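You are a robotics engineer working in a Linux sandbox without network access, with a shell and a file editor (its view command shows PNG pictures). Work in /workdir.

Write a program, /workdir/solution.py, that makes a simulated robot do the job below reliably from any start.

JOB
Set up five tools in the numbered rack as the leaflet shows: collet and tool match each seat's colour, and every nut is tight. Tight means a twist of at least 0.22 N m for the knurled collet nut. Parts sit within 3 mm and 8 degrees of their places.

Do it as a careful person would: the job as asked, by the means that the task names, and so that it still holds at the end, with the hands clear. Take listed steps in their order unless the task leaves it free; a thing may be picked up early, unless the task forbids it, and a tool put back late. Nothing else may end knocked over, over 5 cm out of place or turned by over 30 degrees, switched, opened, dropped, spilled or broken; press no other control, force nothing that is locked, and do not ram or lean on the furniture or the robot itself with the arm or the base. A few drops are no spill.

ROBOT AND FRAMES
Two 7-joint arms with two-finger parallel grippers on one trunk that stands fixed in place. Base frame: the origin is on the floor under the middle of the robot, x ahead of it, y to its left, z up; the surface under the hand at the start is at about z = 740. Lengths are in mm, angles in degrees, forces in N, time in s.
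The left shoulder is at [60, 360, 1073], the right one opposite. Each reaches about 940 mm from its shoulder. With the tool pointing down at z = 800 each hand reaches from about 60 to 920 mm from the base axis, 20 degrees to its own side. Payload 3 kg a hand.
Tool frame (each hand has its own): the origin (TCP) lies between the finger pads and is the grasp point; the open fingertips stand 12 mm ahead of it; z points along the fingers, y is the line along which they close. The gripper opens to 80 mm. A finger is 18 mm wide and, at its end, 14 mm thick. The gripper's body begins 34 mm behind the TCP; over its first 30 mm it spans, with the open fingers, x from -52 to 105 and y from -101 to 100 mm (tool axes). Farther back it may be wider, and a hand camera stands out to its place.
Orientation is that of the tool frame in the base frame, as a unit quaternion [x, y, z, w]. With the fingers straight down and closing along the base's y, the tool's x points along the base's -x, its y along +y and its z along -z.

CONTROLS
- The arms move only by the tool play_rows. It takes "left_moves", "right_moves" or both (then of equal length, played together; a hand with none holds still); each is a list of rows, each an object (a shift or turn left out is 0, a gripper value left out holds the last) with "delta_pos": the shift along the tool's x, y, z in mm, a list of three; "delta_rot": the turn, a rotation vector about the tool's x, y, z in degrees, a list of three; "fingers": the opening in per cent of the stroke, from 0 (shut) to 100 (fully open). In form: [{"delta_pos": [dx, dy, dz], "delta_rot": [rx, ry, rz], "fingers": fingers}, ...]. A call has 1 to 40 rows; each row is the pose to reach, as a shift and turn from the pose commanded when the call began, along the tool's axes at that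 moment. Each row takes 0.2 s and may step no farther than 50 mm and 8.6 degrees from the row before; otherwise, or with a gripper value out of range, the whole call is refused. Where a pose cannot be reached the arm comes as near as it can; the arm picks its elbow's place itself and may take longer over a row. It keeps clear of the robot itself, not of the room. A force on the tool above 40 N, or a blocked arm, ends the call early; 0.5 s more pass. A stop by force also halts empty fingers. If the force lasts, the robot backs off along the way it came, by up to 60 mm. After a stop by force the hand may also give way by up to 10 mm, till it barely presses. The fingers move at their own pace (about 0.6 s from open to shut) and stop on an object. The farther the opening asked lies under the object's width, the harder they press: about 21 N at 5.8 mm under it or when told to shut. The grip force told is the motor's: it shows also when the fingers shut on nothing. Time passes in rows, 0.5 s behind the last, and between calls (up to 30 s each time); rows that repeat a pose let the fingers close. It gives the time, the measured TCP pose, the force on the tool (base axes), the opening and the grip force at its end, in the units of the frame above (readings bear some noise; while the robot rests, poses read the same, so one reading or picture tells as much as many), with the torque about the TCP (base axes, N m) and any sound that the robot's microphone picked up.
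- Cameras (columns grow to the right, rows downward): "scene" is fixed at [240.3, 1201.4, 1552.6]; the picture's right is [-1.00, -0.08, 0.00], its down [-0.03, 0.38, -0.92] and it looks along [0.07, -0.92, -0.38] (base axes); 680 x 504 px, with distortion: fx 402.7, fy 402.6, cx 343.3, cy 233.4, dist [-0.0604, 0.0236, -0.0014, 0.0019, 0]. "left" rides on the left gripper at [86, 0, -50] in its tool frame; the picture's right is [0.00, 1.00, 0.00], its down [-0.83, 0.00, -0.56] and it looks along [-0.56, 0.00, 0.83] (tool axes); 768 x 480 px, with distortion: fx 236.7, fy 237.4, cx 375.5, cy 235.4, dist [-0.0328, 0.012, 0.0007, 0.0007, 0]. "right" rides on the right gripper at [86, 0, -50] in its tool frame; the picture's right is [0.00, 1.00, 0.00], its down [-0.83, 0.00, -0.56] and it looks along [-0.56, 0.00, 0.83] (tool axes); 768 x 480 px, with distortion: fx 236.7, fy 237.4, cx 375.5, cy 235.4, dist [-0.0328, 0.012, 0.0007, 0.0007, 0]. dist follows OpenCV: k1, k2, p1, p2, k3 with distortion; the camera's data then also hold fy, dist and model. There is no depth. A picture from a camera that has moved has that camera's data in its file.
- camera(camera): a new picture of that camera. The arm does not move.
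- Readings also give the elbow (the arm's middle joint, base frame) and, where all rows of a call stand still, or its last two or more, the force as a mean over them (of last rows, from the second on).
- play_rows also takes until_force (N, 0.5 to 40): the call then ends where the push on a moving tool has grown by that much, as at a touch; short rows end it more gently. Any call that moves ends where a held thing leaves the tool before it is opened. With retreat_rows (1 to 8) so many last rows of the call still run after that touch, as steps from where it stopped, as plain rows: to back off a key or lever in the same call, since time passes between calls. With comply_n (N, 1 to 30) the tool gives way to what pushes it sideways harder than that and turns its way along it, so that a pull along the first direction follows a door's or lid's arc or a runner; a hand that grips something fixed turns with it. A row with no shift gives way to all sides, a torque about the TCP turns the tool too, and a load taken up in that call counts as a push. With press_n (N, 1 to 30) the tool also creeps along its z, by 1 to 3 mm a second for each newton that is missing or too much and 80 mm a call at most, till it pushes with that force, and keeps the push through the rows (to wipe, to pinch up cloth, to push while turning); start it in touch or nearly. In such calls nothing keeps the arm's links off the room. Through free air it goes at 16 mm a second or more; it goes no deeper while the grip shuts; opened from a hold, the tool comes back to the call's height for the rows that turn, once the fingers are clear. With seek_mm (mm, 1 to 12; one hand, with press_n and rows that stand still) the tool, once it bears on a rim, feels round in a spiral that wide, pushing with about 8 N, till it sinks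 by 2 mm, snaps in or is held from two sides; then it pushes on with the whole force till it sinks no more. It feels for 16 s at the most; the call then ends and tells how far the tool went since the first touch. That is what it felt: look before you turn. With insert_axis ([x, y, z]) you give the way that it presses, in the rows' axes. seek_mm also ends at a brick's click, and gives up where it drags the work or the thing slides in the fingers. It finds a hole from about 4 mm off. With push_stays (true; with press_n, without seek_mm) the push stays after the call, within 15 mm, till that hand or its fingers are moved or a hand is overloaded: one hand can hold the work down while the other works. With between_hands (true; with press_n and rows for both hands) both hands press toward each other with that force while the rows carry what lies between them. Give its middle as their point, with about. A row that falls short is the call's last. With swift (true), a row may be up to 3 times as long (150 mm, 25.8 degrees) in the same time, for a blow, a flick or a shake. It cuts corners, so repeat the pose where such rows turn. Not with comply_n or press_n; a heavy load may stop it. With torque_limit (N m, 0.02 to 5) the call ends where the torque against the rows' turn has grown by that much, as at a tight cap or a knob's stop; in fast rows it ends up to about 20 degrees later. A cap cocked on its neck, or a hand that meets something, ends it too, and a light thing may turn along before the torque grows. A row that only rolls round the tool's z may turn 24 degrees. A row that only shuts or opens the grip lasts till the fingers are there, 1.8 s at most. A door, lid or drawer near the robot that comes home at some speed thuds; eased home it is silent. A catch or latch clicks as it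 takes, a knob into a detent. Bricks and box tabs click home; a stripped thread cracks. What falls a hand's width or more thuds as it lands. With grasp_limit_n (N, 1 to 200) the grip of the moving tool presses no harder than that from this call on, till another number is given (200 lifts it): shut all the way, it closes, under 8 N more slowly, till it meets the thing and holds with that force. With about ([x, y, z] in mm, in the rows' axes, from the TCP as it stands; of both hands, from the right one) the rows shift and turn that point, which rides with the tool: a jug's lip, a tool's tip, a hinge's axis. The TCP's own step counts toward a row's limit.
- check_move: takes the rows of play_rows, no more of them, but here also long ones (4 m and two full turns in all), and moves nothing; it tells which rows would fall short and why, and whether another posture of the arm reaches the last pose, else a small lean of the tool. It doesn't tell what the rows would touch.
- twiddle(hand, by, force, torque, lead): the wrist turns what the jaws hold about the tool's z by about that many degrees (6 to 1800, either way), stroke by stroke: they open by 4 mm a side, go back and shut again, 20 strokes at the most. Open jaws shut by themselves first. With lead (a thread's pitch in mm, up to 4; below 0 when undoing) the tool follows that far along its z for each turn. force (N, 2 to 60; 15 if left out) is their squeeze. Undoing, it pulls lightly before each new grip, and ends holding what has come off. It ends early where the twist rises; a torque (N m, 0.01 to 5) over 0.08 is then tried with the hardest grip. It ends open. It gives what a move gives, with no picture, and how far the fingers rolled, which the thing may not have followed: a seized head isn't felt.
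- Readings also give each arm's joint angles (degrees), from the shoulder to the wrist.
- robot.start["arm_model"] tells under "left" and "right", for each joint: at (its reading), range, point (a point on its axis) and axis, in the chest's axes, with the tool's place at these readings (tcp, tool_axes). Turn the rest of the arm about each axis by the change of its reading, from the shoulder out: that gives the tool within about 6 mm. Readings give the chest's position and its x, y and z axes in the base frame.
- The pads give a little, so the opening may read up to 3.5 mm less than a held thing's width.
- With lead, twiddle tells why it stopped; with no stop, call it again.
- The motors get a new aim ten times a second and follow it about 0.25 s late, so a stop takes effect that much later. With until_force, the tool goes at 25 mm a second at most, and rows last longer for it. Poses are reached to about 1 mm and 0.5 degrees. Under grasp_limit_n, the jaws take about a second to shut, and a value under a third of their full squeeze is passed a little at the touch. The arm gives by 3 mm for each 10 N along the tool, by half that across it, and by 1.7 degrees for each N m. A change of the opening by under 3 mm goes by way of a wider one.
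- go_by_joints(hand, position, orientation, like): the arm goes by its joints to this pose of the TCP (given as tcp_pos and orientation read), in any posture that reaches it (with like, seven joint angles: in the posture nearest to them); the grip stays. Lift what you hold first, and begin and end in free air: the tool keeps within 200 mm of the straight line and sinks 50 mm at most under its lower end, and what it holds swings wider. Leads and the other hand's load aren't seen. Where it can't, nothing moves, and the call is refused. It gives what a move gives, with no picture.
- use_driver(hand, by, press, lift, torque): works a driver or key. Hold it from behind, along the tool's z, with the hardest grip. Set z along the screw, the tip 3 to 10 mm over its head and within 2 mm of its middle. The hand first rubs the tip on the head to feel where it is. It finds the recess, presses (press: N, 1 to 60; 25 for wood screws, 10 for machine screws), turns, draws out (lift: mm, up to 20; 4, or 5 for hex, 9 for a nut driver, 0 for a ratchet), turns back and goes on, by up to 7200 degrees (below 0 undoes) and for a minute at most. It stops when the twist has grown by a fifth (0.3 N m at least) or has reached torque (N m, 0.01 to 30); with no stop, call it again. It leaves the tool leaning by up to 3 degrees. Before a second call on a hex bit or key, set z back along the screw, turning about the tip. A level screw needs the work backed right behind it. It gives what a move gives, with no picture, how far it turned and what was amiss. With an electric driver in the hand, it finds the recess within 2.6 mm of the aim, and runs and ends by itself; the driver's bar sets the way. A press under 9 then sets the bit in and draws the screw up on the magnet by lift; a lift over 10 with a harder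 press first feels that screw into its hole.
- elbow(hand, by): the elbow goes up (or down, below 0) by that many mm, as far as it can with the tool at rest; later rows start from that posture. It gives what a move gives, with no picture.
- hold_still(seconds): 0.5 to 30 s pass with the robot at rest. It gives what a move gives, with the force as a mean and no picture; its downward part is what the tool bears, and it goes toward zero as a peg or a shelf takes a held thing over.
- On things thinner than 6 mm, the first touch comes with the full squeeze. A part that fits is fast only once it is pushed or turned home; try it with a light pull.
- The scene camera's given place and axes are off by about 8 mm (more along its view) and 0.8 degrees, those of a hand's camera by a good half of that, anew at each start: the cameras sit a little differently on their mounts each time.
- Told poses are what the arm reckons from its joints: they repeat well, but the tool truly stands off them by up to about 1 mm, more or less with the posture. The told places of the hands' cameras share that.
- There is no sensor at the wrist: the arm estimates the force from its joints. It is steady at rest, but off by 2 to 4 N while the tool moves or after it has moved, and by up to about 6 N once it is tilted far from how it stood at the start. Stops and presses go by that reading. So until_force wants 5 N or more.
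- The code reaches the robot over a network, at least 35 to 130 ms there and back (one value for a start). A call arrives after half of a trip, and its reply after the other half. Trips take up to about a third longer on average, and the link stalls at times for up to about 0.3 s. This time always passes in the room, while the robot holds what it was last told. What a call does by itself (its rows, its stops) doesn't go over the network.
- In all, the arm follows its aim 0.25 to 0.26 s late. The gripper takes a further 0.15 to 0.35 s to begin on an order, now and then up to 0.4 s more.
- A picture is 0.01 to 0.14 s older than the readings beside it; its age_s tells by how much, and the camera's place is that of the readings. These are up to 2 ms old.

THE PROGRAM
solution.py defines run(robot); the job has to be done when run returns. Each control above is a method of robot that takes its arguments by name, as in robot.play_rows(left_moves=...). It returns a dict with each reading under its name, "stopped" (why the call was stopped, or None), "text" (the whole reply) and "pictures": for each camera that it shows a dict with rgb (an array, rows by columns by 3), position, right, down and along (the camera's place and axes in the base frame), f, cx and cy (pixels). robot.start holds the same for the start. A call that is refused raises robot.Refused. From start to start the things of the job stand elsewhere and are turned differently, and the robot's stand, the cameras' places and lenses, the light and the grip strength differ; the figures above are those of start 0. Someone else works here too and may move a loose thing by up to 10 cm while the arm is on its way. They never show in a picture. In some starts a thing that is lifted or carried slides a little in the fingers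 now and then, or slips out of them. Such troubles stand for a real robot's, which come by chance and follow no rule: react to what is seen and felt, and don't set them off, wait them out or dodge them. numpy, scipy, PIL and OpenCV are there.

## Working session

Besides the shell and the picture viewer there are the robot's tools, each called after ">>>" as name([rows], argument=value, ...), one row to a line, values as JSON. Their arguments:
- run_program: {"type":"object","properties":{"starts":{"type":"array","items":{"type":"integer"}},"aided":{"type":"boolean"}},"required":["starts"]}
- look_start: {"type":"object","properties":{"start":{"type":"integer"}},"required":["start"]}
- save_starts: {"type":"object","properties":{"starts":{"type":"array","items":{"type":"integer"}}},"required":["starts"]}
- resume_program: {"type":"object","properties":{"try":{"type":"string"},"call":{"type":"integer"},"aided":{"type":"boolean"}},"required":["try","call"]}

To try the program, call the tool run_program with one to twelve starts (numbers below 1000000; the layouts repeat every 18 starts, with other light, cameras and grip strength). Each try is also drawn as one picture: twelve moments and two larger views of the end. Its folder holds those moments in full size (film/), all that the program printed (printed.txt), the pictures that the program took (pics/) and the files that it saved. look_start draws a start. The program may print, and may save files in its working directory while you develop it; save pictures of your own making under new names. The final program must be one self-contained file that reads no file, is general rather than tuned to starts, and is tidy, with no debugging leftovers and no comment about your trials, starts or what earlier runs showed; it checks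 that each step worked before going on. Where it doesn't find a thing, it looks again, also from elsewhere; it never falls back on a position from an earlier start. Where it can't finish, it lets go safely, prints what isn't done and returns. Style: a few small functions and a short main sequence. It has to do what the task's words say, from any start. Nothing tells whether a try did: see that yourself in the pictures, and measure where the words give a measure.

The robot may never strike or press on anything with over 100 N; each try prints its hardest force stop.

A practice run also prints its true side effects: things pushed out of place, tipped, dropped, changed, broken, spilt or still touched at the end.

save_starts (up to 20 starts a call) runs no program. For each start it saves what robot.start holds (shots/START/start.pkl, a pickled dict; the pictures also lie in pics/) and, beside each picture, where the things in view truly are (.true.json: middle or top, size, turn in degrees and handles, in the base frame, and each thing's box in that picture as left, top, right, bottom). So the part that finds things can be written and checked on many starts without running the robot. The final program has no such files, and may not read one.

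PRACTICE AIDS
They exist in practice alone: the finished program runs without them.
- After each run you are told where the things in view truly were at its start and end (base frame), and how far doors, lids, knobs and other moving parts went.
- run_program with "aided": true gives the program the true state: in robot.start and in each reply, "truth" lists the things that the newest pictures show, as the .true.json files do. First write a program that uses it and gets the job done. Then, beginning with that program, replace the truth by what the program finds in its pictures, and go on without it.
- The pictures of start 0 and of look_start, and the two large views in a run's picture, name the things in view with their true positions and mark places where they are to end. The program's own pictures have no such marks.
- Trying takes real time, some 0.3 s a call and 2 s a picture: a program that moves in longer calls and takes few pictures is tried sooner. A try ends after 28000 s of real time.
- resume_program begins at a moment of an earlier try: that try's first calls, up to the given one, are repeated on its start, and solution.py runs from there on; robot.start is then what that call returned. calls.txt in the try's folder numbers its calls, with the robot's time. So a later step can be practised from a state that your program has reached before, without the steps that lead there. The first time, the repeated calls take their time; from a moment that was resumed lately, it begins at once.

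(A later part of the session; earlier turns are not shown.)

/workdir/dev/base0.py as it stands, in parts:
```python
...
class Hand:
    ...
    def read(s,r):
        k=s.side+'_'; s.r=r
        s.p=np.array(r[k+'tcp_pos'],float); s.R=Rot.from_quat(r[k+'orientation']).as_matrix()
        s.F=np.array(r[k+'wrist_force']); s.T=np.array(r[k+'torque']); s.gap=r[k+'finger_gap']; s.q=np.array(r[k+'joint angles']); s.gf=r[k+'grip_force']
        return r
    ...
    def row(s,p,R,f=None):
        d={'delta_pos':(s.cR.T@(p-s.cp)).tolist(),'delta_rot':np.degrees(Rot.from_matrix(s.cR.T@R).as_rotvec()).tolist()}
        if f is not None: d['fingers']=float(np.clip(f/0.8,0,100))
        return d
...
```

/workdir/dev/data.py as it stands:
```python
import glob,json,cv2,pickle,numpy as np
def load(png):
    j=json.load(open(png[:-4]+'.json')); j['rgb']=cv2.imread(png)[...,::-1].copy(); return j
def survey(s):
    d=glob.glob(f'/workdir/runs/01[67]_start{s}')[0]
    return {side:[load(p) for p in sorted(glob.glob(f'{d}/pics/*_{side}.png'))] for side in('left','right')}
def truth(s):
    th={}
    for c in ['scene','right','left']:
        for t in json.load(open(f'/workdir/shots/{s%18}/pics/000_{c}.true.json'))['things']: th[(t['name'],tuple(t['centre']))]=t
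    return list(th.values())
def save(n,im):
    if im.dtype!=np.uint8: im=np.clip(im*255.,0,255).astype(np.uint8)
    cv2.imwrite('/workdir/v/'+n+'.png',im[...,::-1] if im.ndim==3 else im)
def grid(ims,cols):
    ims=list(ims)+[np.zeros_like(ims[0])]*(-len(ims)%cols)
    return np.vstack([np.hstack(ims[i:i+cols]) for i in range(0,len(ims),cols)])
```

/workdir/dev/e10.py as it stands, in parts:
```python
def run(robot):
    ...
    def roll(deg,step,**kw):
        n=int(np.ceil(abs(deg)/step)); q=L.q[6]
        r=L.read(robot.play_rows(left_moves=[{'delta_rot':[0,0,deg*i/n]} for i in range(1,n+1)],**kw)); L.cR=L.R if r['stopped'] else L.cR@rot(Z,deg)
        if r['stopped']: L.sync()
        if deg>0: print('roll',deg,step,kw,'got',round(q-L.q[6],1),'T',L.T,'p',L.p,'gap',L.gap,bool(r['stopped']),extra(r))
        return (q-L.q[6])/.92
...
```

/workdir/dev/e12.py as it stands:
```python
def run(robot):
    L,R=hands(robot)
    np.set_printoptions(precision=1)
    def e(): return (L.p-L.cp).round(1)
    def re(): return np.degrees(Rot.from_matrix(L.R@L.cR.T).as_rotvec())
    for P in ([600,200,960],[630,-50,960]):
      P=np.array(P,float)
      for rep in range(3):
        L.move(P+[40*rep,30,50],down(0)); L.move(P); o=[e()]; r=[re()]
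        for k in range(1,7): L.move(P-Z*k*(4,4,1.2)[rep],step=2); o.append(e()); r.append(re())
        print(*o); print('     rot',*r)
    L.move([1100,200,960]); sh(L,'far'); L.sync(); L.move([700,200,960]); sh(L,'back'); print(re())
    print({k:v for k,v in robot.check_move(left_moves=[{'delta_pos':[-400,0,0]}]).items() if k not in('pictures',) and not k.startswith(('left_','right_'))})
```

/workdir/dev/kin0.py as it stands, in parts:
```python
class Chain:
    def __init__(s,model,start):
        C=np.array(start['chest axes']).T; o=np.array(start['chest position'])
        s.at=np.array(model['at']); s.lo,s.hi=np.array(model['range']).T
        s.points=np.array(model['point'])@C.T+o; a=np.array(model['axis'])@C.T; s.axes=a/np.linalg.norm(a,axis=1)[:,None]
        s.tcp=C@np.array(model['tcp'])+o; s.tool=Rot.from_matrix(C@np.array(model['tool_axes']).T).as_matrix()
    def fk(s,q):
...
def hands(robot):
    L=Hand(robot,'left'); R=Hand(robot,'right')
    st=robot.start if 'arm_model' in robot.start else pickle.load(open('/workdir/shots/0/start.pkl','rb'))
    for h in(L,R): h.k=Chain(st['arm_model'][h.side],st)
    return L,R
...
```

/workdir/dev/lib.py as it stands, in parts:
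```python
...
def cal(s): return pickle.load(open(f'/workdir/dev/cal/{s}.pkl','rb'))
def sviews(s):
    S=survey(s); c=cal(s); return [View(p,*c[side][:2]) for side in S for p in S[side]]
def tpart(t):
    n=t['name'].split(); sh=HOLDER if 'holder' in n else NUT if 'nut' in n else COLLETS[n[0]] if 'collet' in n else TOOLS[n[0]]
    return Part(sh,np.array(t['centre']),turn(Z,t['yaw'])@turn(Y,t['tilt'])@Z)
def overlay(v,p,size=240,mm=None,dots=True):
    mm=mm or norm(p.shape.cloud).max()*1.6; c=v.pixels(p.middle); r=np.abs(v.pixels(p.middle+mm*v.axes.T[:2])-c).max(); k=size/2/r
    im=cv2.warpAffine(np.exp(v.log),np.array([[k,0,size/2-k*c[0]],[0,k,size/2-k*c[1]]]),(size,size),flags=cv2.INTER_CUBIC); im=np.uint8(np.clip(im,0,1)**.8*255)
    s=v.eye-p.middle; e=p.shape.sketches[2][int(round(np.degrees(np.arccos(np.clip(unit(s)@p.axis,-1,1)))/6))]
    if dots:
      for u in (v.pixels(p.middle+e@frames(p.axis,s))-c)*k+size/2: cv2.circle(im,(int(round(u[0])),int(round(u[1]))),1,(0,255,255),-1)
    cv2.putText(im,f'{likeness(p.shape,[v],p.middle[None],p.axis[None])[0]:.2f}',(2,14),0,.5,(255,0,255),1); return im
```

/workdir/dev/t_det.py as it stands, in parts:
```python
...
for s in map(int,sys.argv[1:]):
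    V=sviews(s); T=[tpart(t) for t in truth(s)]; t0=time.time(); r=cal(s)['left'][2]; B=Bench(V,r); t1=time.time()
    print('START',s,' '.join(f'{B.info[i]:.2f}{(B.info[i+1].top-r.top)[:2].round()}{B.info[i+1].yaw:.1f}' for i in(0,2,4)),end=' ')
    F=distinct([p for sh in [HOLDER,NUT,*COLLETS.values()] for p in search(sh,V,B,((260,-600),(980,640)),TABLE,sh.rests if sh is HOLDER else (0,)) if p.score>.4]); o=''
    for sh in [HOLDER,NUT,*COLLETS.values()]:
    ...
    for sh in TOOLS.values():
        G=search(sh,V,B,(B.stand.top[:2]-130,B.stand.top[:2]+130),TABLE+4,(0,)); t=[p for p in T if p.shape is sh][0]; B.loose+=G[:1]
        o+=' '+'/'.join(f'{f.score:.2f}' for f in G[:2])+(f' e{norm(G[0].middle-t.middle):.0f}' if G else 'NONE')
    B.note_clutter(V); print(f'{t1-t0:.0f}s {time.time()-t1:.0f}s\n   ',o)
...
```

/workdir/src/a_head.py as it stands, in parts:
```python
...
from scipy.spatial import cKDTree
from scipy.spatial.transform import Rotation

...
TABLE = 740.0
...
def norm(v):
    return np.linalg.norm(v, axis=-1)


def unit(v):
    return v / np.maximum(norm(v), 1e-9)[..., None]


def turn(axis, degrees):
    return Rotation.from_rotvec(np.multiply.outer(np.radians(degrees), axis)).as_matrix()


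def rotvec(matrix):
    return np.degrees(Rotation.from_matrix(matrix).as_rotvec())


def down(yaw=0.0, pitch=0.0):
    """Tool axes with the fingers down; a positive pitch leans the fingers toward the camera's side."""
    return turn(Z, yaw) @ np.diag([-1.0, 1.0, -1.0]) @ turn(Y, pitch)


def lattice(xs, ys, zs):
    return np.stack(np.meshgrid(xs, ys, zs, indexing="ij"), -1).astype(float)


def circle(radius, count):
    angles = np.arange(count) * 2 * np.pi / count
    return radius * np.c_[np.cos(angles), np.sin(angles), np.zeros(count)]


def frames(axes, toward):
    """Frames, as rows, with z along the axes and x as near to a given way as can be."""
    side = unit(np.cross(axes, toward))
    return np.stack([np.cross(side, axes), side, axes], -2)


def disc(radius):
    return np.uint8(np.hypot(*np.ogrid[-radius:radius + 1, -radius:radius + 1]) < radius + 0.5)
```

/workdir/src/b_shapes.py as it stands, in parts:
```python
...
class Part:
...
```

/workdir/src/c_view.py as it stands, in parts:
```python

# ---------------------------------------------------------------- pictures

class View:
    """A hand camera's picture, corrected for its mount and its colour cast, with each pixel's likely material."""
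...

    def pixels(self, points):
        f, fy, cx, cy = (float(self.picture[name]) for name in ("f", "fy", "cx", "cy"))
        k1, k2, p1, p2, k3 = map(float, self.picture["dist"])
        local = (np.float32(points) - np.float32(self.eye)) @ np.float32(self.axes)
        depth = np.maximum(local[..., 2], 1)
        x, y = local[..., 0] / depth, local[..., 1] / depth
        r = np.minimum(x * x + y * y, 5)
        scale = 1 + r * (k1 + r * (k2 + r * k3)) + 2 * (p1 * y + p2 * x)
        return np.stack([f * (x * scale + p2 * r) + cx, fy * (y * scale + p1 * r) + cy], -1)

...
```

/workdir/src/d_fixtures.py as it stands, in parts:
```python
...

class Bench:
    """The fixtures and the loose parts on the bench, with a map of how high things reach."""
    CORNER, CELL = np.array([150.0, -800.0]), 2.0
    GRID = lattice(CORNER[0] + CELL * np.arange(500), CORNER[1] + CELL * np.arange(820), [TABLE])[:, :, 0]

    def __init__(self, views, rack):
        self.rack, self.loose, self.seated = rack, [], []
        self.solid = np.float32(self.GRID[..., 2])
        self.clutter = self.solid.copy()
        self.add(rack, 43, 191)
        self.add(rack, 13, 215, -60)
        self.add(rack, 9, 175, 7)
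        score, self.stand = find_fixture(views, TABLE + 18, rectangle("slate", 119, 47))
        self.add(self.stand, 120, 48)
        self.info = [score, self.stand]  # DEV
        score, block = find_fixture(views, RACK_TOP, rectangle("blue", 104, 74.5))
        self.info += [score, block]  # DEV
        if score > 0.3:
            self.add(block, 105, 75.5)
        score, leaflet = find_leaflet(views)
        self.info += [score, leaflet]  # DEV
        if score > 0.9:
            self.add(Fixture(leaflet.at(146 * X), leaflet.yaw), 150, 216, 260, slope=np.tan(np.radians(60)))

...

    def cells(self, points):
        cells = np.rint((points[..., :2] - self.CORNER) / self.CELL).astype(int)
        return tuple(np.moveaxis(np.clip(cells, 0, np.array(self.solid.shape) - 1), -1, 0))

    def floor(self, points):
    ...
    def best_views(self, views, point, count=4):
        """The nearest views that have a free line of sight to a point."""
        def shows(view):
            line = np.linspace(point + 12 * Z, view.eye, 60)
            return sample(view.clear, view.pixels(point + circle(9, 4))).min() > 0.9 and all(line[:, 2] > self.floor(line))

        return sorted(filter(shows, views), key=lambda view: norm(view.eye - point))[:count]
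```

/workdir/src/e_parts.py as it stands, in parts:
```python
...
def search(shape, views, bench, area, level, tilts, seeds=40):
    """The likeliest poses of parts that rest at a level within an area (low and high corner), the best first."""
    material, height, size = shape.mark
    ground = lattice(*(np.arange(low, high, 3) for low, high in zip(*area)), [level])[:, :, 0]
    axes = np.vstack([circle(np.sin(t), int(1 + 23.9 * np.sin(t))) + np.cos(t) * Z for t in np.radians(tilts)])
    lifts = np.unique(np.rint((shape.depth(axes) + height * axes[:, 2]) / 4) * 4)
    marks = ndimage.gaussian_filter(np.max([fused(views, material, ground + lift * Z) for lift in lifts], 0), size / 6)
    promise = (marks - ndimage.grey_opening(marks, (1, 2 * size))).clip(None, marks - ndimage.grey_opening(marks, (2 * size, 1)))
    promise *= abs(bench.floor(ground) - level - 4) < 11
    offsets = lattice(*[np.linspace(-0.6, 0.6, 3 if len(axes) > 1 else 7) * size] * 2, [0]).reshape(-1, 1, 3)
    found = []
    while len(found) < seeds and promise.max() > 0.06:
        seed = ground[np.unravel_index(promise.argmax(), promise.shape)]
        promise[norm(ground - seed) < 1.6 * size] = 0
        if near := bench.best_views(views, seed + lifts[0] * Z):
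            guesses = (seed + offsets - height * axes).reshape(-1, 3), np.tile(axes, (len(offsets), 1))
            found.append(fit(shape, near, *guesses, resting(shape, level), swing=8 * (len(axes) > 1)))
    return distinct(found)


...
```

View /workdir/v/a.png

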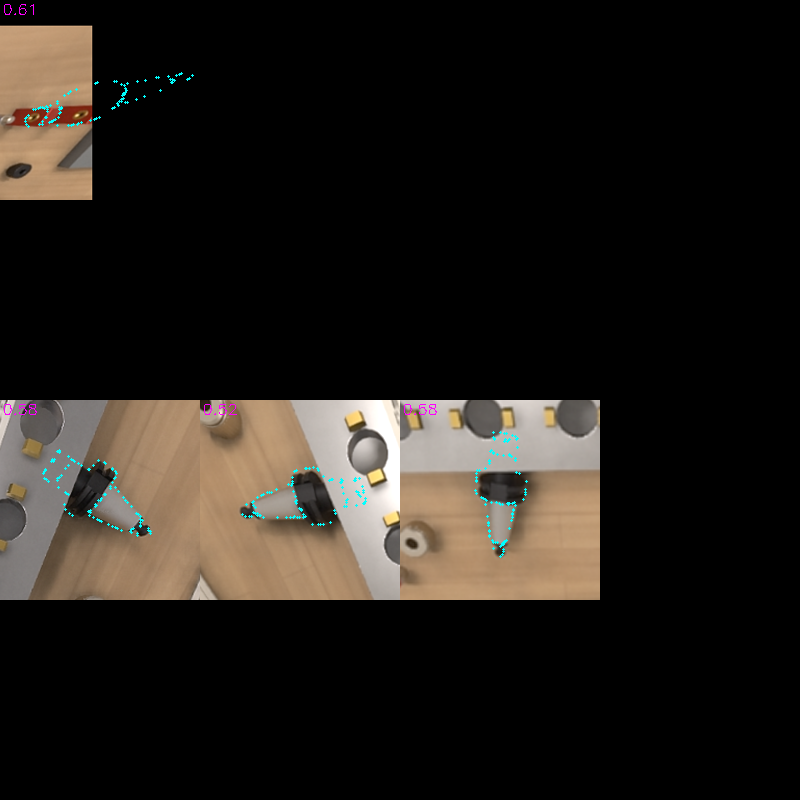

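```bash
cd /workdir && cat > src/f_arm.py <<'EOF'


# ---------------------------------------------------------------- the arms

class Failed(Exception):
    """A step did not work."""


def box(xs, ys, zs, step):
    """Points on the faces of a box."""
    sides = zip((xs, ys, zs), (step, step, 2 * step))
    points = lattice(*(np.linspace(low, high, (high - low) // gap + 2) for (low, high), gap in sides))
    points[1:-1, 1:-1, 1:-1] = np.nan
    return points[~np.isnan(points[..., 0])]


CAMERA = np.array([86.0, 0, -50])
FINGER = np.vstack([box((-9, 9), (0, 14), (-2, 12), 5), box((-9, 9), (0, 21), (-14, -2), 7), box((-10, 10), (0, 27), (-34, -14), 7)])
PALM = np.vstack([box((-20, 20), (-102, 102), (-103, -34), 8), box((-52, -20), (-16, 16), (-76, -42), 8),
                  box((70, 108), (-16, 16), (-80, -44), 8), box((20, 80), (-16, 16), (-110, -70), 9),
                  box((-30, 30), (40, 96), (-150, -103), 14), *(circle(46 + z / 20, 16) - z * Z for z in range(105, 330, 22))])


def fingers(gap):
    return [(FINGER + gap / 2 * Y) * [1, side, 1] for side in (1, -1)]


@dataclass
class Pose:
    """The place and the axes of a hand, or many of them."""
    place: np.ndarray
    axes: np.ndarray

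    def __add__(self, shift):
        return Pose(self.place + shift, self.axes)

    def __getitem__(self, index):
        return Pose(self.place[index], self.axes[index])

    def at(self, points):
        return self.place[..., None, :] + points @ self.axes.mT

    def outside(self, held):
        return replace(held, middle=self.place + self.axes @ held.middle, axis=self.axes @ held.axis)

    def inside(self, part):
        return replace(part, middle=(part.middle - self.place) @ self.axes, axis=part.axis @ self.axes)

    def angle(self, other):
        return norm(rotvec(self.axes.mT @ other.axes))

    def depth(self, points, relief):
        """How deep points that ride with the hand reach into the things on the bench."""
        points = self.at(points)
        return (relief[Bench.cells(points)] - points[..., 2]).max(-1)


def joined(*poses):
    return Pose(np.vstack([pose.place for pose in poses]), np.vstack([pose.axes.reshape(-1, 3, 3) for pose in poses]))


def paced(path, step):
    """A path cut into rows of at most a step each; a fast one begins and ends gently."""
    effort = np.maximum(norm(np.diff(path.place, axis=0)) / step, path[1:].angle(path[:-1]) / min(8, step / 2))
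    effort = np.r_[0, np.cumsum(effort + 1e-6)]
    count = int(effort[-1]) + (3 if step > 10 else 1)
    rows = np.minimum(np.minimum(np.arange(count), np.arange(count)[::-1]) + 1, 3 if step > 10 else 1)
    times = np.cumsum(rows) / rows.sum() * effort[-1]
    places = np.column_stack([np.interp(times, effort, column) for column in path.place.T])
    return Pose(places, Slerp(effort, Rotation.from_matrix(path.axes))(times).as_matrix())


class Chain:
    """An arm's joints."""

    def __init__(self, start, side):
        model, chest, origin = start["arm_model"][side], np.array(start["chest axes"]), start["chest position"]
        self.zero, (self.low, self.high) = np.array(model["at"]), np.array(model["range"]).T
        self.points, self.axes = model["point"] @ chest + origin, unit(model["axis"] @ chest)
        self.tool = Pose(model["tcp"] @ chest + origin, Rotation.from_matrix((model["tool_axes"] @ chest).T).as_matrix())

    def forward(self, joints):
        """The hand's poses in many postures, and how each joint shifts and turns it there."""
        spin, shift, points, axes = np.tile(np.eye(3), (len(joints), 1, 1)), 0, [], []
        for point, axis, angles in zip(self.points, self.axes, (joints - self.zero).T):
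            points.append(spin @ point + shift)
            axes.append(spin @ axis)
            spin = spin @ turn(axis, angles)
            shift = points[-1] - spin @ point
        poses = Pose(spin @ self.tool.place + shift, spin @ self.tool.axes)
        return poses, np.dstack([np.cross(axes, poses.place - points) / 300, axes]).transpose(1, 2, 0)

    def solve(self, poses):
        """The postures for many poses, and how awkward each is: without end where the pose is out of reach."""
        joints = np.tile([0.0, 10, 0, 110, 0, 60, 0], (len(poses.place), 1))
        joints[:, 0] = np.degrees(np.arctan2(*(poses.place - self.points[0]).T[1::-1]))
        for done in np.linspace(0, 1, 36):
            reached, slopes = self.forward(joints)
            error = np.c_[(poses.place - reached.place) / 300, np.radians(rotvec(poses.axes @ reached.axes.mT))]
            relax = np.radians(joints) * [0, 0, -0.4, 0, -0.1, 0, 0] * (done < 0.7)
            wanted = error[..., None] - slopes @ relax[..., None]
            change = relax + (slopes.mT @ np.linalg.solve(slopes @ slopes.mT + 2e-3 * np.eye(6), wanted))[..., 0]
            change *= np.eye(7)[6] if done < 0.05 else 0.3 / np.maximum(abs(change).max(1, keepdims=True), 0.3)
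            joints += np.degrees(change)
            joints[:, :6] = joints[:, :6].clip(self.low[:6] + 6, self.high[:6] - 6)
        middle = (self.low + self.high) / 2
        joints[:, 6] = (joints[:, 6] - middle[6] + 180) % 360 + middle[6] - 180
        room = np.minimum(self.high - joints, joints - self.low - [0, 0, 0, 30, 0, 0, 0]).min(1)
        cost = (joints[:, 2] / 60) ** 2 + (joints[:, 4] / 90) ** 2 + (1 - room / 20).clip(0)
        return joints, np.where((norm(error) < 3e-3) & (room > 4), cost, np.inf)


class Arm:
    """One arm with its gripper and its camera."""

    def __init__(self, robot, side, bench):
        self.robot, self.side, self.bench = robot, side, bench
        self.sign = 1 if side == "left" else -1
        self.chain = Chain(robot.start, side)
        self.mount, self.gain = np.zeros(6), None
        self.held = None  # the part in the fingers, in the tool frame
        self.other, self.parked = None, False
        self.read(robot.start)
        self.aim = self.pose

    def read(self, reply):
        place, turned, joints, self.gap = (reply[f"{self.side}_{name}"]
                                           for name in ("tcp_pos", "orientation", "joint angles", "finger_gap"))
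        self.pose, self.joints = Pose(np.array(place, float), Rotation.from_quat(turned).as_matrix()), np.array(joints)

    def play(self, rows, aim, **limits):
        """Play rows that lead to an aim. Tells why the hand did not get there, if it did not."""
        reply = self.robot.play_rows(**{f"{self.side}_moves": rows}, **limits)
        self.read(reply)
        stop = reply["stopped"] or next((name for name in reply if "out of reach" in name), None)
        self.aim = self.pose if stop else aim
        if self.held and self.gap < 1.5:
            self.lose()
        return stop

    def lose(self):
        lost, self.held = self.pose.outside(self.held), None
        self.bench.last_seen = lost.middle
        raise Failed(f"the {lost.shape.name} slipped out of the fingers")

    def follow(self, path, step, gap=None, **limits):
        path = paced(joined(self.aim, path), step)
        opening = {} if gap is None else {"fingers": gap / 0.8}
        for first in range(0, len(path.place), 40):
            poses, start = path[first:first + 40], self.aim
            shifts, turns = (poses.place - start.place) @ start.axes, rotvec(start.axes.T @ poses.axes)
            rows = [{"delta_pos": s, "delta_rot": t, **opening} for s, t in zip(shifts.tolist(), turns.tolist())]
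            if stop := self.play(rows, poses[-1], **limits):
                return stop
        return None

    def move(self, path, step=25, gap=None):
        """Move through free air; the next move then makes up for what this one was off."""
        if stop := self.follow(path, step, gap):
            raise Failed(stop)
        self.aim = self.pose

    def feel(self, pose, step=2.5, force=6):
        """Move slowly where the hand may meet something. Tells whether it did."""
        return bool(self.follow(pose, step, until_force=force))

    def set_gap(self, gap):
        self.play([{"fingers": gap / 0.8}], self.aim)

    def roll(self, degrees, step, **limits):
        angles = np.linspace(0, degrees, int(abs(degrees) / step) + 2)[1:].tolist()
        aim = Pose(self.aim.place, self.aim.axes @ turn(Z, degrees))
        return self.play([{"delta_rot": [0, 0, angle]} for angle in angles], aim, **limits)

    def lifts(self, poses, margin, gap=None):
        """How far poses have to rise for the hand and its load to clear everything by a margin."""
        load = [self.held.cloud()[::5]] if self.held else []
        relief = grown(self.bench.relief().clip(TABLE + 40), margin) + margin
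        return poses.depth(np.vstack([PALM, *fingers(gap or self.gap), *load]), relief).clip(0)

    def go(self, goal, gap=None):
        """Go up, across and down to a pose in free air."""
        if not self.other.parked and not self.parked_at(goal):
            self.other.park()
        self.parked = False
        if lift := self.lifts(self.aim, 10):
            self.move(self.aim + (lift + 5) * Z, 15)
        lift = self.lifts(goal, 10, gap)
        above = goal + lift * Z
        joints = self.chain.solve(joined(above))[0][0]
        near = norm(above.place - self.aim.place) < 130 and above.angle(self.aim) < 40
        path = paced(joined(self.aim, above), 10) if near else self.chain.forward(np.linspace(self.joints, joints, 32)[1:])[0]
        path += ndimage.maximum_filter1d(self.lifts(path, 10 if near else 24, gap), 3)[:, None] * Z
        stop = self.follow(joined(path[:-1], above), 35 if self.held else 48, gap)
        if stop and "out of reach" in stop:
            self.go_by_joints(above + 70 * Z, joints)
            stop = self.follow(above, 25, gap)
        if stop:
            raise Failed(stop)
        self.aim = self.pose
        if lift:
            self.move(goal, 12)

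    def go_by_joints(self, goal, joints):
        self.follow(self.aim + 70 * Z + 30 * unit(self.chain.points[0] - self.aim.place), 25)
        try:
            self.read(self.robot.go_by_joints(hand=self.side, position=goal.place.tolist(), like=joints.tolist(),
                                              orientation=Rotation.from_matrix(goal.axes).as_quat().tolist()))
        except self.robot.Refused as refusal:
            raise Failed(f"the {self.side} arm finds no way") from refusal
        self.aim = self.pose

    def parked_at(self, pose):
        return norm(pose.place - [330, 520 * self.sign, 1050]) < 1

    def park(self):
        self.go(Pose(np.array([330.0, 520 * self.sign, 1050]), down()))
        self.parked = True

    def picture(self):
        return self.robot.camera(camera=self.side)["pictures"][self.side]

    def view(self):
        view = View(self.picture(), self.mount, self.gain)
        view.unmask(*(self.pose.at(points) for points in (np.array([[20, 0, -30]]), *fingers(self.gap))))
        return view

    def look_at(self, point, like, height=115, offsets=(-45, 45)):
        """Views down onto a point from places along the tool's y, with the hand turned much like a given pose."""
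        axes = np.array([down(yaw, pitch) for yaw in range(0, 360, 15) for pitch in (8, 20, 34)])
        stations = [Pose(point + height * Z + axes @ (offset * Y - CAMERA), axes) for offset in offsets]
        lifts = np.max([self.lifts(poses, 14) for poses in stations], 0)
        stations = [poses + lifts[:, None] * Z for poses in stations]
        costs = stations[0].angle(like) / 30 + lifts / 30 + np.max([self.chain.solve(poses)[1] for poses in stations], 0)
        if costs.min() == np.inf:
            raise Failed(f"the {self.side} hand can't look at {point.round()}")
        views = []
        for pose in sorted((poses[costs.argmin()] for poses in stations), key=lambda pose: norm(pose.place - self.aim.place)):
            self.go(pose)
            views.append(self.view())
        return views
EOF
cat > src/g_plan.py <<'EOF'


# ---------------------------------------------------------------- choosing how to take a part

@dataclass
class Grip:
    held: Part  # in the tool frame
    width: float
    cost: float = 0.0


def pinch(shape, height, lean, width, cost=0.0):
    """A grip across a part's axis with the fingers leaning from it; they pass it no farther than its radius."""
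    axis, across = turn(Y, -lean) @ -Z, turn(Y, -lean) @ X * np.sign(lean)
    overhang = max(0, (FINGER @ across).max() - width / 2 + 2) * (abs(lean) > 35 and shape is not HOLDER)
    return Grip(Part(shape, overhang * across - height * axis, axis), width, cost + abs(lean) / 30)


def grips(shape):
    """The grips with which a part can be put into its place."""
    if shape is HOLDER:
        return [pinch(shape, 48, lean, 24.5, 0.4 * (lean > 0)) for lean in range(-90, 91, 10)]
    bite, width = (7.5, 33) if shape is NUT else (10, 18.4) if shape in COLLETS.values() else (26, 2 * shape.radii.max())
    return [pinch(shape, shape.half - bite + (FINGER @ turn(Y, -lean) @ Z).max(), lean, width, 0.3 * (lean < 0))
            for lean in range(-30, 31, 10)]


def spare_grips(shape):
    """Further grips, with which a part can be taken to a better spot."""
    if shape is HOLDER:
        rim = [Grip(Part(shape, 29 * Z - 15.5 * axis, axis), 18, 4) for axis in (Y, -Y)]
        return rim + [pinch(shape, 14, side * lean, 45.5) for side in (1, -1) for lean in range(60, 121, 15)]
    return [pinch(shape, 3, side * lean, 2 * shape.radii.max(), 1) for side in (1, -1) for lean in range(45, 136, 15)]


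def hand_poses(held, part):
    """The poses of the hand, spun round a part's axis, in which what it holds is where the part is."""
    level = np.cross(part.axis, Z) + 1e-4 * Y
    axes = frames(part.axis, level).T @ turn(Z, np.arange(0, 360, 10)) @ frames(held.axis, Y + 1e-4 * X)
    return Pose(part.middle - axes @ held.middle, axes)


def crowding(poses, gap, reliefs):
    """The cost of how near the hand comes to other things: without end where it would touch them."""
    costs = np.where((abs(poses.axes[:, 2, 1]) < 0.3) & (poses.axes[:, 2, 2] < 0.1), 6 * abs(poses.axes[:, 2, 1]), np.inf)
    hand, close = np.vstack([PALM, *fingers(gap)]), costs < np.inf
    for relief, cost in zip(reliefs, (0.5, 1.0, 2.0, np.inf)):
        close[close] = poses[close].depth(hand, relief) > 0
        costs[close] += cost
    return costs


def best_poses(arms, ways, parts):
    """For each arm and grip, the cost and the pose of the best way to have the hand at one of some parts."""
    relief = arms[0].bench.relief(without=parts)
    reliefs = [grown(relief, margin) + np.where(relief > TABLE, rise, min(rise, 1.5))
               for margin, rise in ((12, 3), (6, 3), (4, 2), (2, 1))]
    options = [joined(*(hand_poses(grip.held, part) for part in parts)) for grip in ways]
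    tight = np.concatenate([crowding(poses, grip.width + 11, reliefs) for grip, poses in zip(ways, options)])
    poses, found = joined(*options)[tight < np.inf], []
    for arm in arms:
        costs = tight.copy()
        if len(poses.place):
            reach = np.maximum(*(arm.chain.solve(poses + lift * Z)[1] for lift in (0, 110)))
            costs[tight < np.inf] += reach + poses.angle(arm.pose) / (90 if len(arms) == 1 else 600)
        found += [(row.min(), poses[row.argmin()]) for row, poses in zip(costs.reshape(len(ways), -1), options)]
    return found


@dataclass
class Plan:
    cost: float
    arm: Arm
    part: Part
    grip: Grip
    pose: Pose


def best_plan(arms, parts, ways, goals):
    """The best way to take one of some parts to one of some goals, if there is any."""
    puts = best_poses(arms, ways, goals)
    plans = [Plan(grip.cost + take + put + 0.3 * arm.parked, arm, part, grip, pose) for part in parts
             for (arm, grip), (take, pose), (put, _) in zip(itertools.product(arms, ways), best_poses(arms, ways, [part]), puts)]
    return min((plan for plan in plans if plan.cost < np.inf), key=lambda plan: plan.cost, default=None)


def free_places(bench, shape, tilt, without=()):
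    """Ways to put a part down at a tilt on a free spot that both hands reach."""
    room = ndimage.distance_transform_edt(bench.relief(without) <= TABLE) * Bench.CELL
    merit = room.clip(0, 60 + shape.half) - norm(Bench.GRID - [430, 0, TABLE]) / 6
    spot = Bench.GRID[np.unravel_index(merit.argmax(), merit.shape)]
    axes = circle(np.sin(np.radians(tilt)), 8 if tilt else 1) + np.cos(np.radians(tilt)) * Z
    return [Part(shape, spot + shape.depth(axis) * Z, axis) for axis in axes if abs(axis[0]) < 0.9]


def way_out(part, bench):
    """The least shift along the bench after which nothing is right above a part."""
    shifts = np.vstack([circle(distance, 24) for distance in range(0, 90, 4)])
    cloud = part.cloud()[::4] + shifts[:, None] + 20 * Z
    return shifts[(grown(bench.solid, 4)[Bench.cells(cloud)] < cloud[..., 2]).all(1).argmax()]
EOF
python - <<'EOF'
p='/workdir/src/a_head.py'; s=open(p).read()
s=s.replace("import Rotation","import Rotation, Slerp"); open(p,'w').write(s)
p='/workdir/src/c_view.py'; s=open(p).read()
s=s.replace('''    def pixels(self, points):''','''    def unmask(self, palm, *fingers):
        """Open the view between and beside the fingers, given by their points, down to the edge of the palm."""
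        self.clear[3:int(self.pixels(palm)[0, 1]), 3:-3] = 1
        for finger in fingers:
            cv2.fillConvexPoly(self.clear, cv2.convexHull(np.int32(self.pixels(finger).round())), 0)

    def pixels(self, points):''')
open(p,'w').write(s)
p='/workdir/src/d_fixtures.py'; s=open(p).read()
s=s.replace('''    def __init__(self, views, rack):
        self.rack, self.loose, self.seated = rack, [], []
        self.solid = np.float32(self.GRID[..., 2])
        self.clutter = self.solid.copy()
''','''    def __init__(self):
        self.rack = self.stand = self.last_seen = None
        self.loose, self.seated = [], []
        self.solid = np.float32(self.GRID[..., 2])
        self.clutter = self.solid + 130

    def note_fixtures(self, views, rack):
        self.rack = rack
''')
s=s.replace('''    def cells(self, points):
        cells = np.rint((points[..., :2] - self.CORNER) / self.CELL).astype(int)
        return tuple(np.moveaxis(np.clip(cells, 0, np.array(self.solid.shape) - 1), -1, 0))
''','''    @classmethod
    def cells(cls, points):
        return tuple(((points[..., i] - cls.CORNER[i]) / cls.CELL + 0.5).astype(int).clip(0, cls.GRID.shape[i] - 1) for i in (0, 1))
''')
s=s.replace('''class Bench:''','''def grown(relief, margin):
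    """A map of heights with all things wider by a margin."""
    return cv2.dilate(relief, disc(round(margin / Bench.CELL)))


class Bench:''')
open(p,'w').write(s)
p='/workdir/src/e_parts.py'; s=open(p).read()
s=s.replace("        if near := bench.best_views(views, seed + lifts[0] * Z):\n","        if len(near := bench.best_views(views, seed + lifts[0] * Z)) > 1:\n")
open(p,'w').write(s)
p='/workdir/dev/t_det.py'; s=open(p).read()
s=s.replace("B=Bench(V,r);","B=Bench(); B.note_fixtures(V,r);").replace("((260,-600),(980,640))","((260,-620),(980,r.top[1]+520))").replace("B.loose+=G[:1]\n","B.loose+=[t]\n")
open(p,'w').write(s)
EOF
cat > dev/t_plan.py <<'EOF'
from lib import *
SH={s.name:s for s in [HOLDER,NUT,*COLLETS.values(),*TOOLS.values()]}
class Rb: pass
for s in map(int,sys.argv[1:]):
    B=Bench(); B.solid,B.clutter,P=pickle.load(open(f'cal/b{s}.pkl','rb')); B.loose=[Part(SH[n],m,a) for n,m,a in P]; B.rack=cal(s)['left'][2]
    rb=Rb(); rb.start=pickle.load(open(f'/workdir/shots/{s}/start.pkl','rb')); arms=[Arm(rb,x,B) for x in('left','right')]
    t0=time.time(); o=f'{s}:'
    for kind,z in (({c:HOLDER for c in SHANKS},814),(COLLETS,864.5),(TOOLS,885.5),({c:NUT for c in SHANKS},875)):
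        o+=' |'
        for c,seat in zip(SHANKS,B.rack.at(SEATS)):
            sh=kind[c]; goal=Part(sh,np.r_[seat[:2],z],Z)
            for k in range(2):
                parts=[p for p in B.loose if p.shape is sh]
                pl=best_plan(arms,parts,grips(sh),[goal])
                if pl: break
                G=free_places(B,sh,90*(sh is HOLDER)); pl=best_plan(arms,parts,spare_grips(sh)+grips(sh)*(sh is not HOLDER),G)
                if not pl: o+=f' STUCK{[p.middle[:2].round() for p in parts]}'; break
                o+=f' ({pl.arm.side[0]}w{pl.grip.width:.0f}c{pl.cost:.0f})'; B.loose.remove(pl.part); B.loose.append(G[0]); pl=None
            if pl:
                a=pl.grip.held.axis; o+=f' {pl.arm.side[0]}{np.degrees(np.arctan2(a[0],-a[2])):.0f}c{pl.cost:.0f}'+('*' if norm(way_out(pl.part,B)) else ''); B.loose.remove(pl.part)
            else: B.loose.remove(parts[0]) if parts[0] in B.loose else 0
            B.seated.append(Part(sh,np.r_[seat[:2],{814:807,864.5:862,885.5:883.5,875:870}[z]],Z))
    print(o,f'{time.time()-t0:.0f}s',flush=True)
EOF
cd dev; par(){ OMP_NUM_THREADS=1 python $1 0 1 2 3 4 5 6 7 8 > /tmp/d1.txt 2>&1 & OMP_NUM_THREADS=1 python $1 9 10 11 12 13 14 15 16 17 > /tmp/d2.txt 2>&1; wait; cat /tmp/d1.txt /tmp/d2.txt; }; par t_det.py | grep -E "MISS|Error"; par t_plan.py
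```

```text
0: | l-20c1 r-50c2 l-80c7 (lw18c4) r-50c2 (lw18c4) r-50c2 | r-30c3 l-10c2 l-10c3 r0c2 l0c2 | l10c1 l0c0 r0c0 r0c0 r0c0 | l10c0 l10c0 r0c0 r0c1 l10c1 10s
1: | l-30c2 l60c3 (lw46c4) r-70c3 (rw18c4) r-70c3 (lw18c4) (rw46c3) | r10c2 r0c2 r30c3 r0c2 r0c2 | r0c0 r0c0 r0c0 r0c0 r0c0 | r0c0 r0c0 r0c0 l0c0 r-30c2 11s
2: | l-40c3 r70c3* l70c5 (rw18c4) r-70c3 (lw18c4) (rw46c3) | r0c2 l0c2 r0c2 r0c2 r0c2 | r0c0 r0c0 r0c0 r0c0 r0c0 | r0c1 r0c1 l10c1 r20c1 r20c1 10s
3: | l-70c3 (lw18c4) r-60c3 (lw18c4) r-60c2 (rw18c4) r-50c2 (lw46c5) r-60c2 | r0c2 r0c2 r0c2 r0c2 r0c2 | r0c0 r0c0 r0c0 r0c0 r0c0 | r10c0 r10c0 r10c0 r10c0 r10c0 13s
4: | l-70c4* r-60c4 l70c4 (lw18c4) r-60c3 (lw18c4) r-70c3 | l20c2 r0c2 r0c2 r0c2 r0c2 | r0c0 r0c0 r0c0 r0c0 r0c0 | r0c0 r0c1 r0c1 r10c1 r-20c1 12s
5: | l-10c1 r-80c8 (lw18c4) r-60c3 (lw18c4) r-60c2 (lw18c5) r-60c2 | r0c2 r0c2 r0c2 r0c2 r0c2 | r0c0 r0c0 r0c0 r0c0 r0c0 | r10c0 r10c0 r0c1 r-10c1 r30c2 13s
6: | l-60c4 (lw46c3) l60c3 (lw18c4) r60c3 (lw18c5) r60c3 STUCK[array([884., 338.])] | r20c2 r-10c2 l-20c5 r0c2 r0c2 | r20c1 r0c1 r0c0 r0c0 r0c0 | l0c0 l0c0 r0c0 l10c1 r30c1 13s
7: | l-30c2 r60c4 l-50c5 l70c6* (lw18c4) (rw46c3) | l0c2 r20c3 l20c3 r0c2 r0c2 | r10c1 r0c0 r0c0 r0c0 r0c0 | l0c1 r0c1 r0c1 r10c1 r-30c2 12s
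8: | r-20c2 (lw46c3) l-70c5 (lw18c4) l-80c6 (lw18c4) r-70c6 STUCK[array([680., 342.])] | l0c2 r10c2 l0c2 r0c2 r0c2 | l0c0 l0c0 r0c0 r0c0 r0c0 | l0c0 r0c1 r0c1 r-10c1 r-20c1 13s
9: | l-40c2 l-40c4 (lw46c3) r-50c2 (lw18c4) r-50c2 (lw18c5) r-50c2 | r0c2 r0c2 r10c2 l10c2 r0c2 | r0c0 r0c0 r0c0 r0c0 r0c0 | r0c1 r10c0 r0c0 r0c1 r10c1 11s
10: | l0c0* l-60c3 r-60c4 (lw18c4) (lw46c3) (rw18c4) (lw46c3) | l0c2 r0c2 r0c2 r0c2 r0c2 | r0c0 r0c0 r0c0 r0c0 r0c0 | r0c1 r0c1 l0c1 r-30c3 STUCK[array([ 937., -388.])] 11s
11: | r0c0* r-30c2 r-50c2 l-40c4 (rw46c5) r-50c2 | r0c2 r0c2 r0c2 r0c2 r-10c3 | r0c0 r0c0 r0c0 r0c0 r0c0 | l10c0 r0c1 r10c1 r0c0 r0c0 9s
12: | r-40c2 r80c4 r80c6 (lw46c5) (rw46c3) l-40c2 | r0c2 r10c2 r0c2 r0c2 r0c2 | r0c0 r0c0 r0c0 r0c0 r0c0 | l10c0 r10c0 r0c1 r0c1 l20c1 11s
13: | l-70c3 (lw46c3) r-50c2 (rw18c4) r-50c2 (lw46c4) r-50c2 STUCK[array([683., 305.])] | l0c2 r0c2 r-20c3 r0c2 l0c2 | r10c1 r0c0 r0c0 r0c0 r0c0 | l0c0 r0c0 r0c0 r-10c1 STUCK[array([ 834., -209.])] 14s
14: | l-40c2 l-40c3 l-60c4 (rw46c3) (rw46c3) r-60c2 | r0c2 l0c2 r20c2 r0c2 r0c2 | r0c0 r0c0 r0c0 r0c0 r0c0 | r0c0 l0c0 l0c0 r0c0 r-30c2 12s
15: | r-40c3* (lw46c3) l-50c3 (lw18c4) l-40c4 (rw18c5) l-40c3 (lw18c6) l-40c3 | r0c2 r0c2 r0c2 r0c2 r0c2 | r0c0 r0c0 r0c0 r0c0 r0c0 | r0c0 r0c0 r0c1 r0c1 l-10c1 14s
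16: | r-30c3* l-70c4 (lw46c4) (rw46c3) r-60c3 (lw18c6) (rw46c3) | l-10c2 l0c2 l0c2 l0c2 r0c2 | l0c0 l0c0 r0c0 r0c0 r0c0 | l0c1 r0c1 r0c1 r0c1 r20c1 13s
17: | l-40c2 l50c4 r80c6 (lw18c4) r-60c3 (rw18c4) r-50c2 | r0c2 r0c2 r0c2 r0c2 r0c2 | r0c0 r0c0 r0c0 r0c0 r0c0 | r0c0 r0c0 r0c1 r10c1 r-10c1 12s
```

```bash
cd /workdir/dev && cat > t_rel.py <<'EOF'
from lib import *
ims=[]
for s,c in ((6,(884,338)),(8,(680,342)),(13,(683,305))):
    r=cv2.imread(f'/workdir/v/rel{s}.png'); i,j=Bench.cells(np.array(c,float)); V=sviews(s); B=Bench()
    ims.append(cv2.resize(r[i-80:i+80,j-80:j+80],(400,400),interpolation=0))
    T=min([tpart(t) for t in truth(s)],key=lambda p:norm(p.middle[:2]-c))
    ims.append(overlay(B.best_views(V,T.middle)[0],T,400,140,False))
save('a',grid(ims[::2]+ims[1::2],3))
EOF
python t_rel.py
```

```text
(no output)
```

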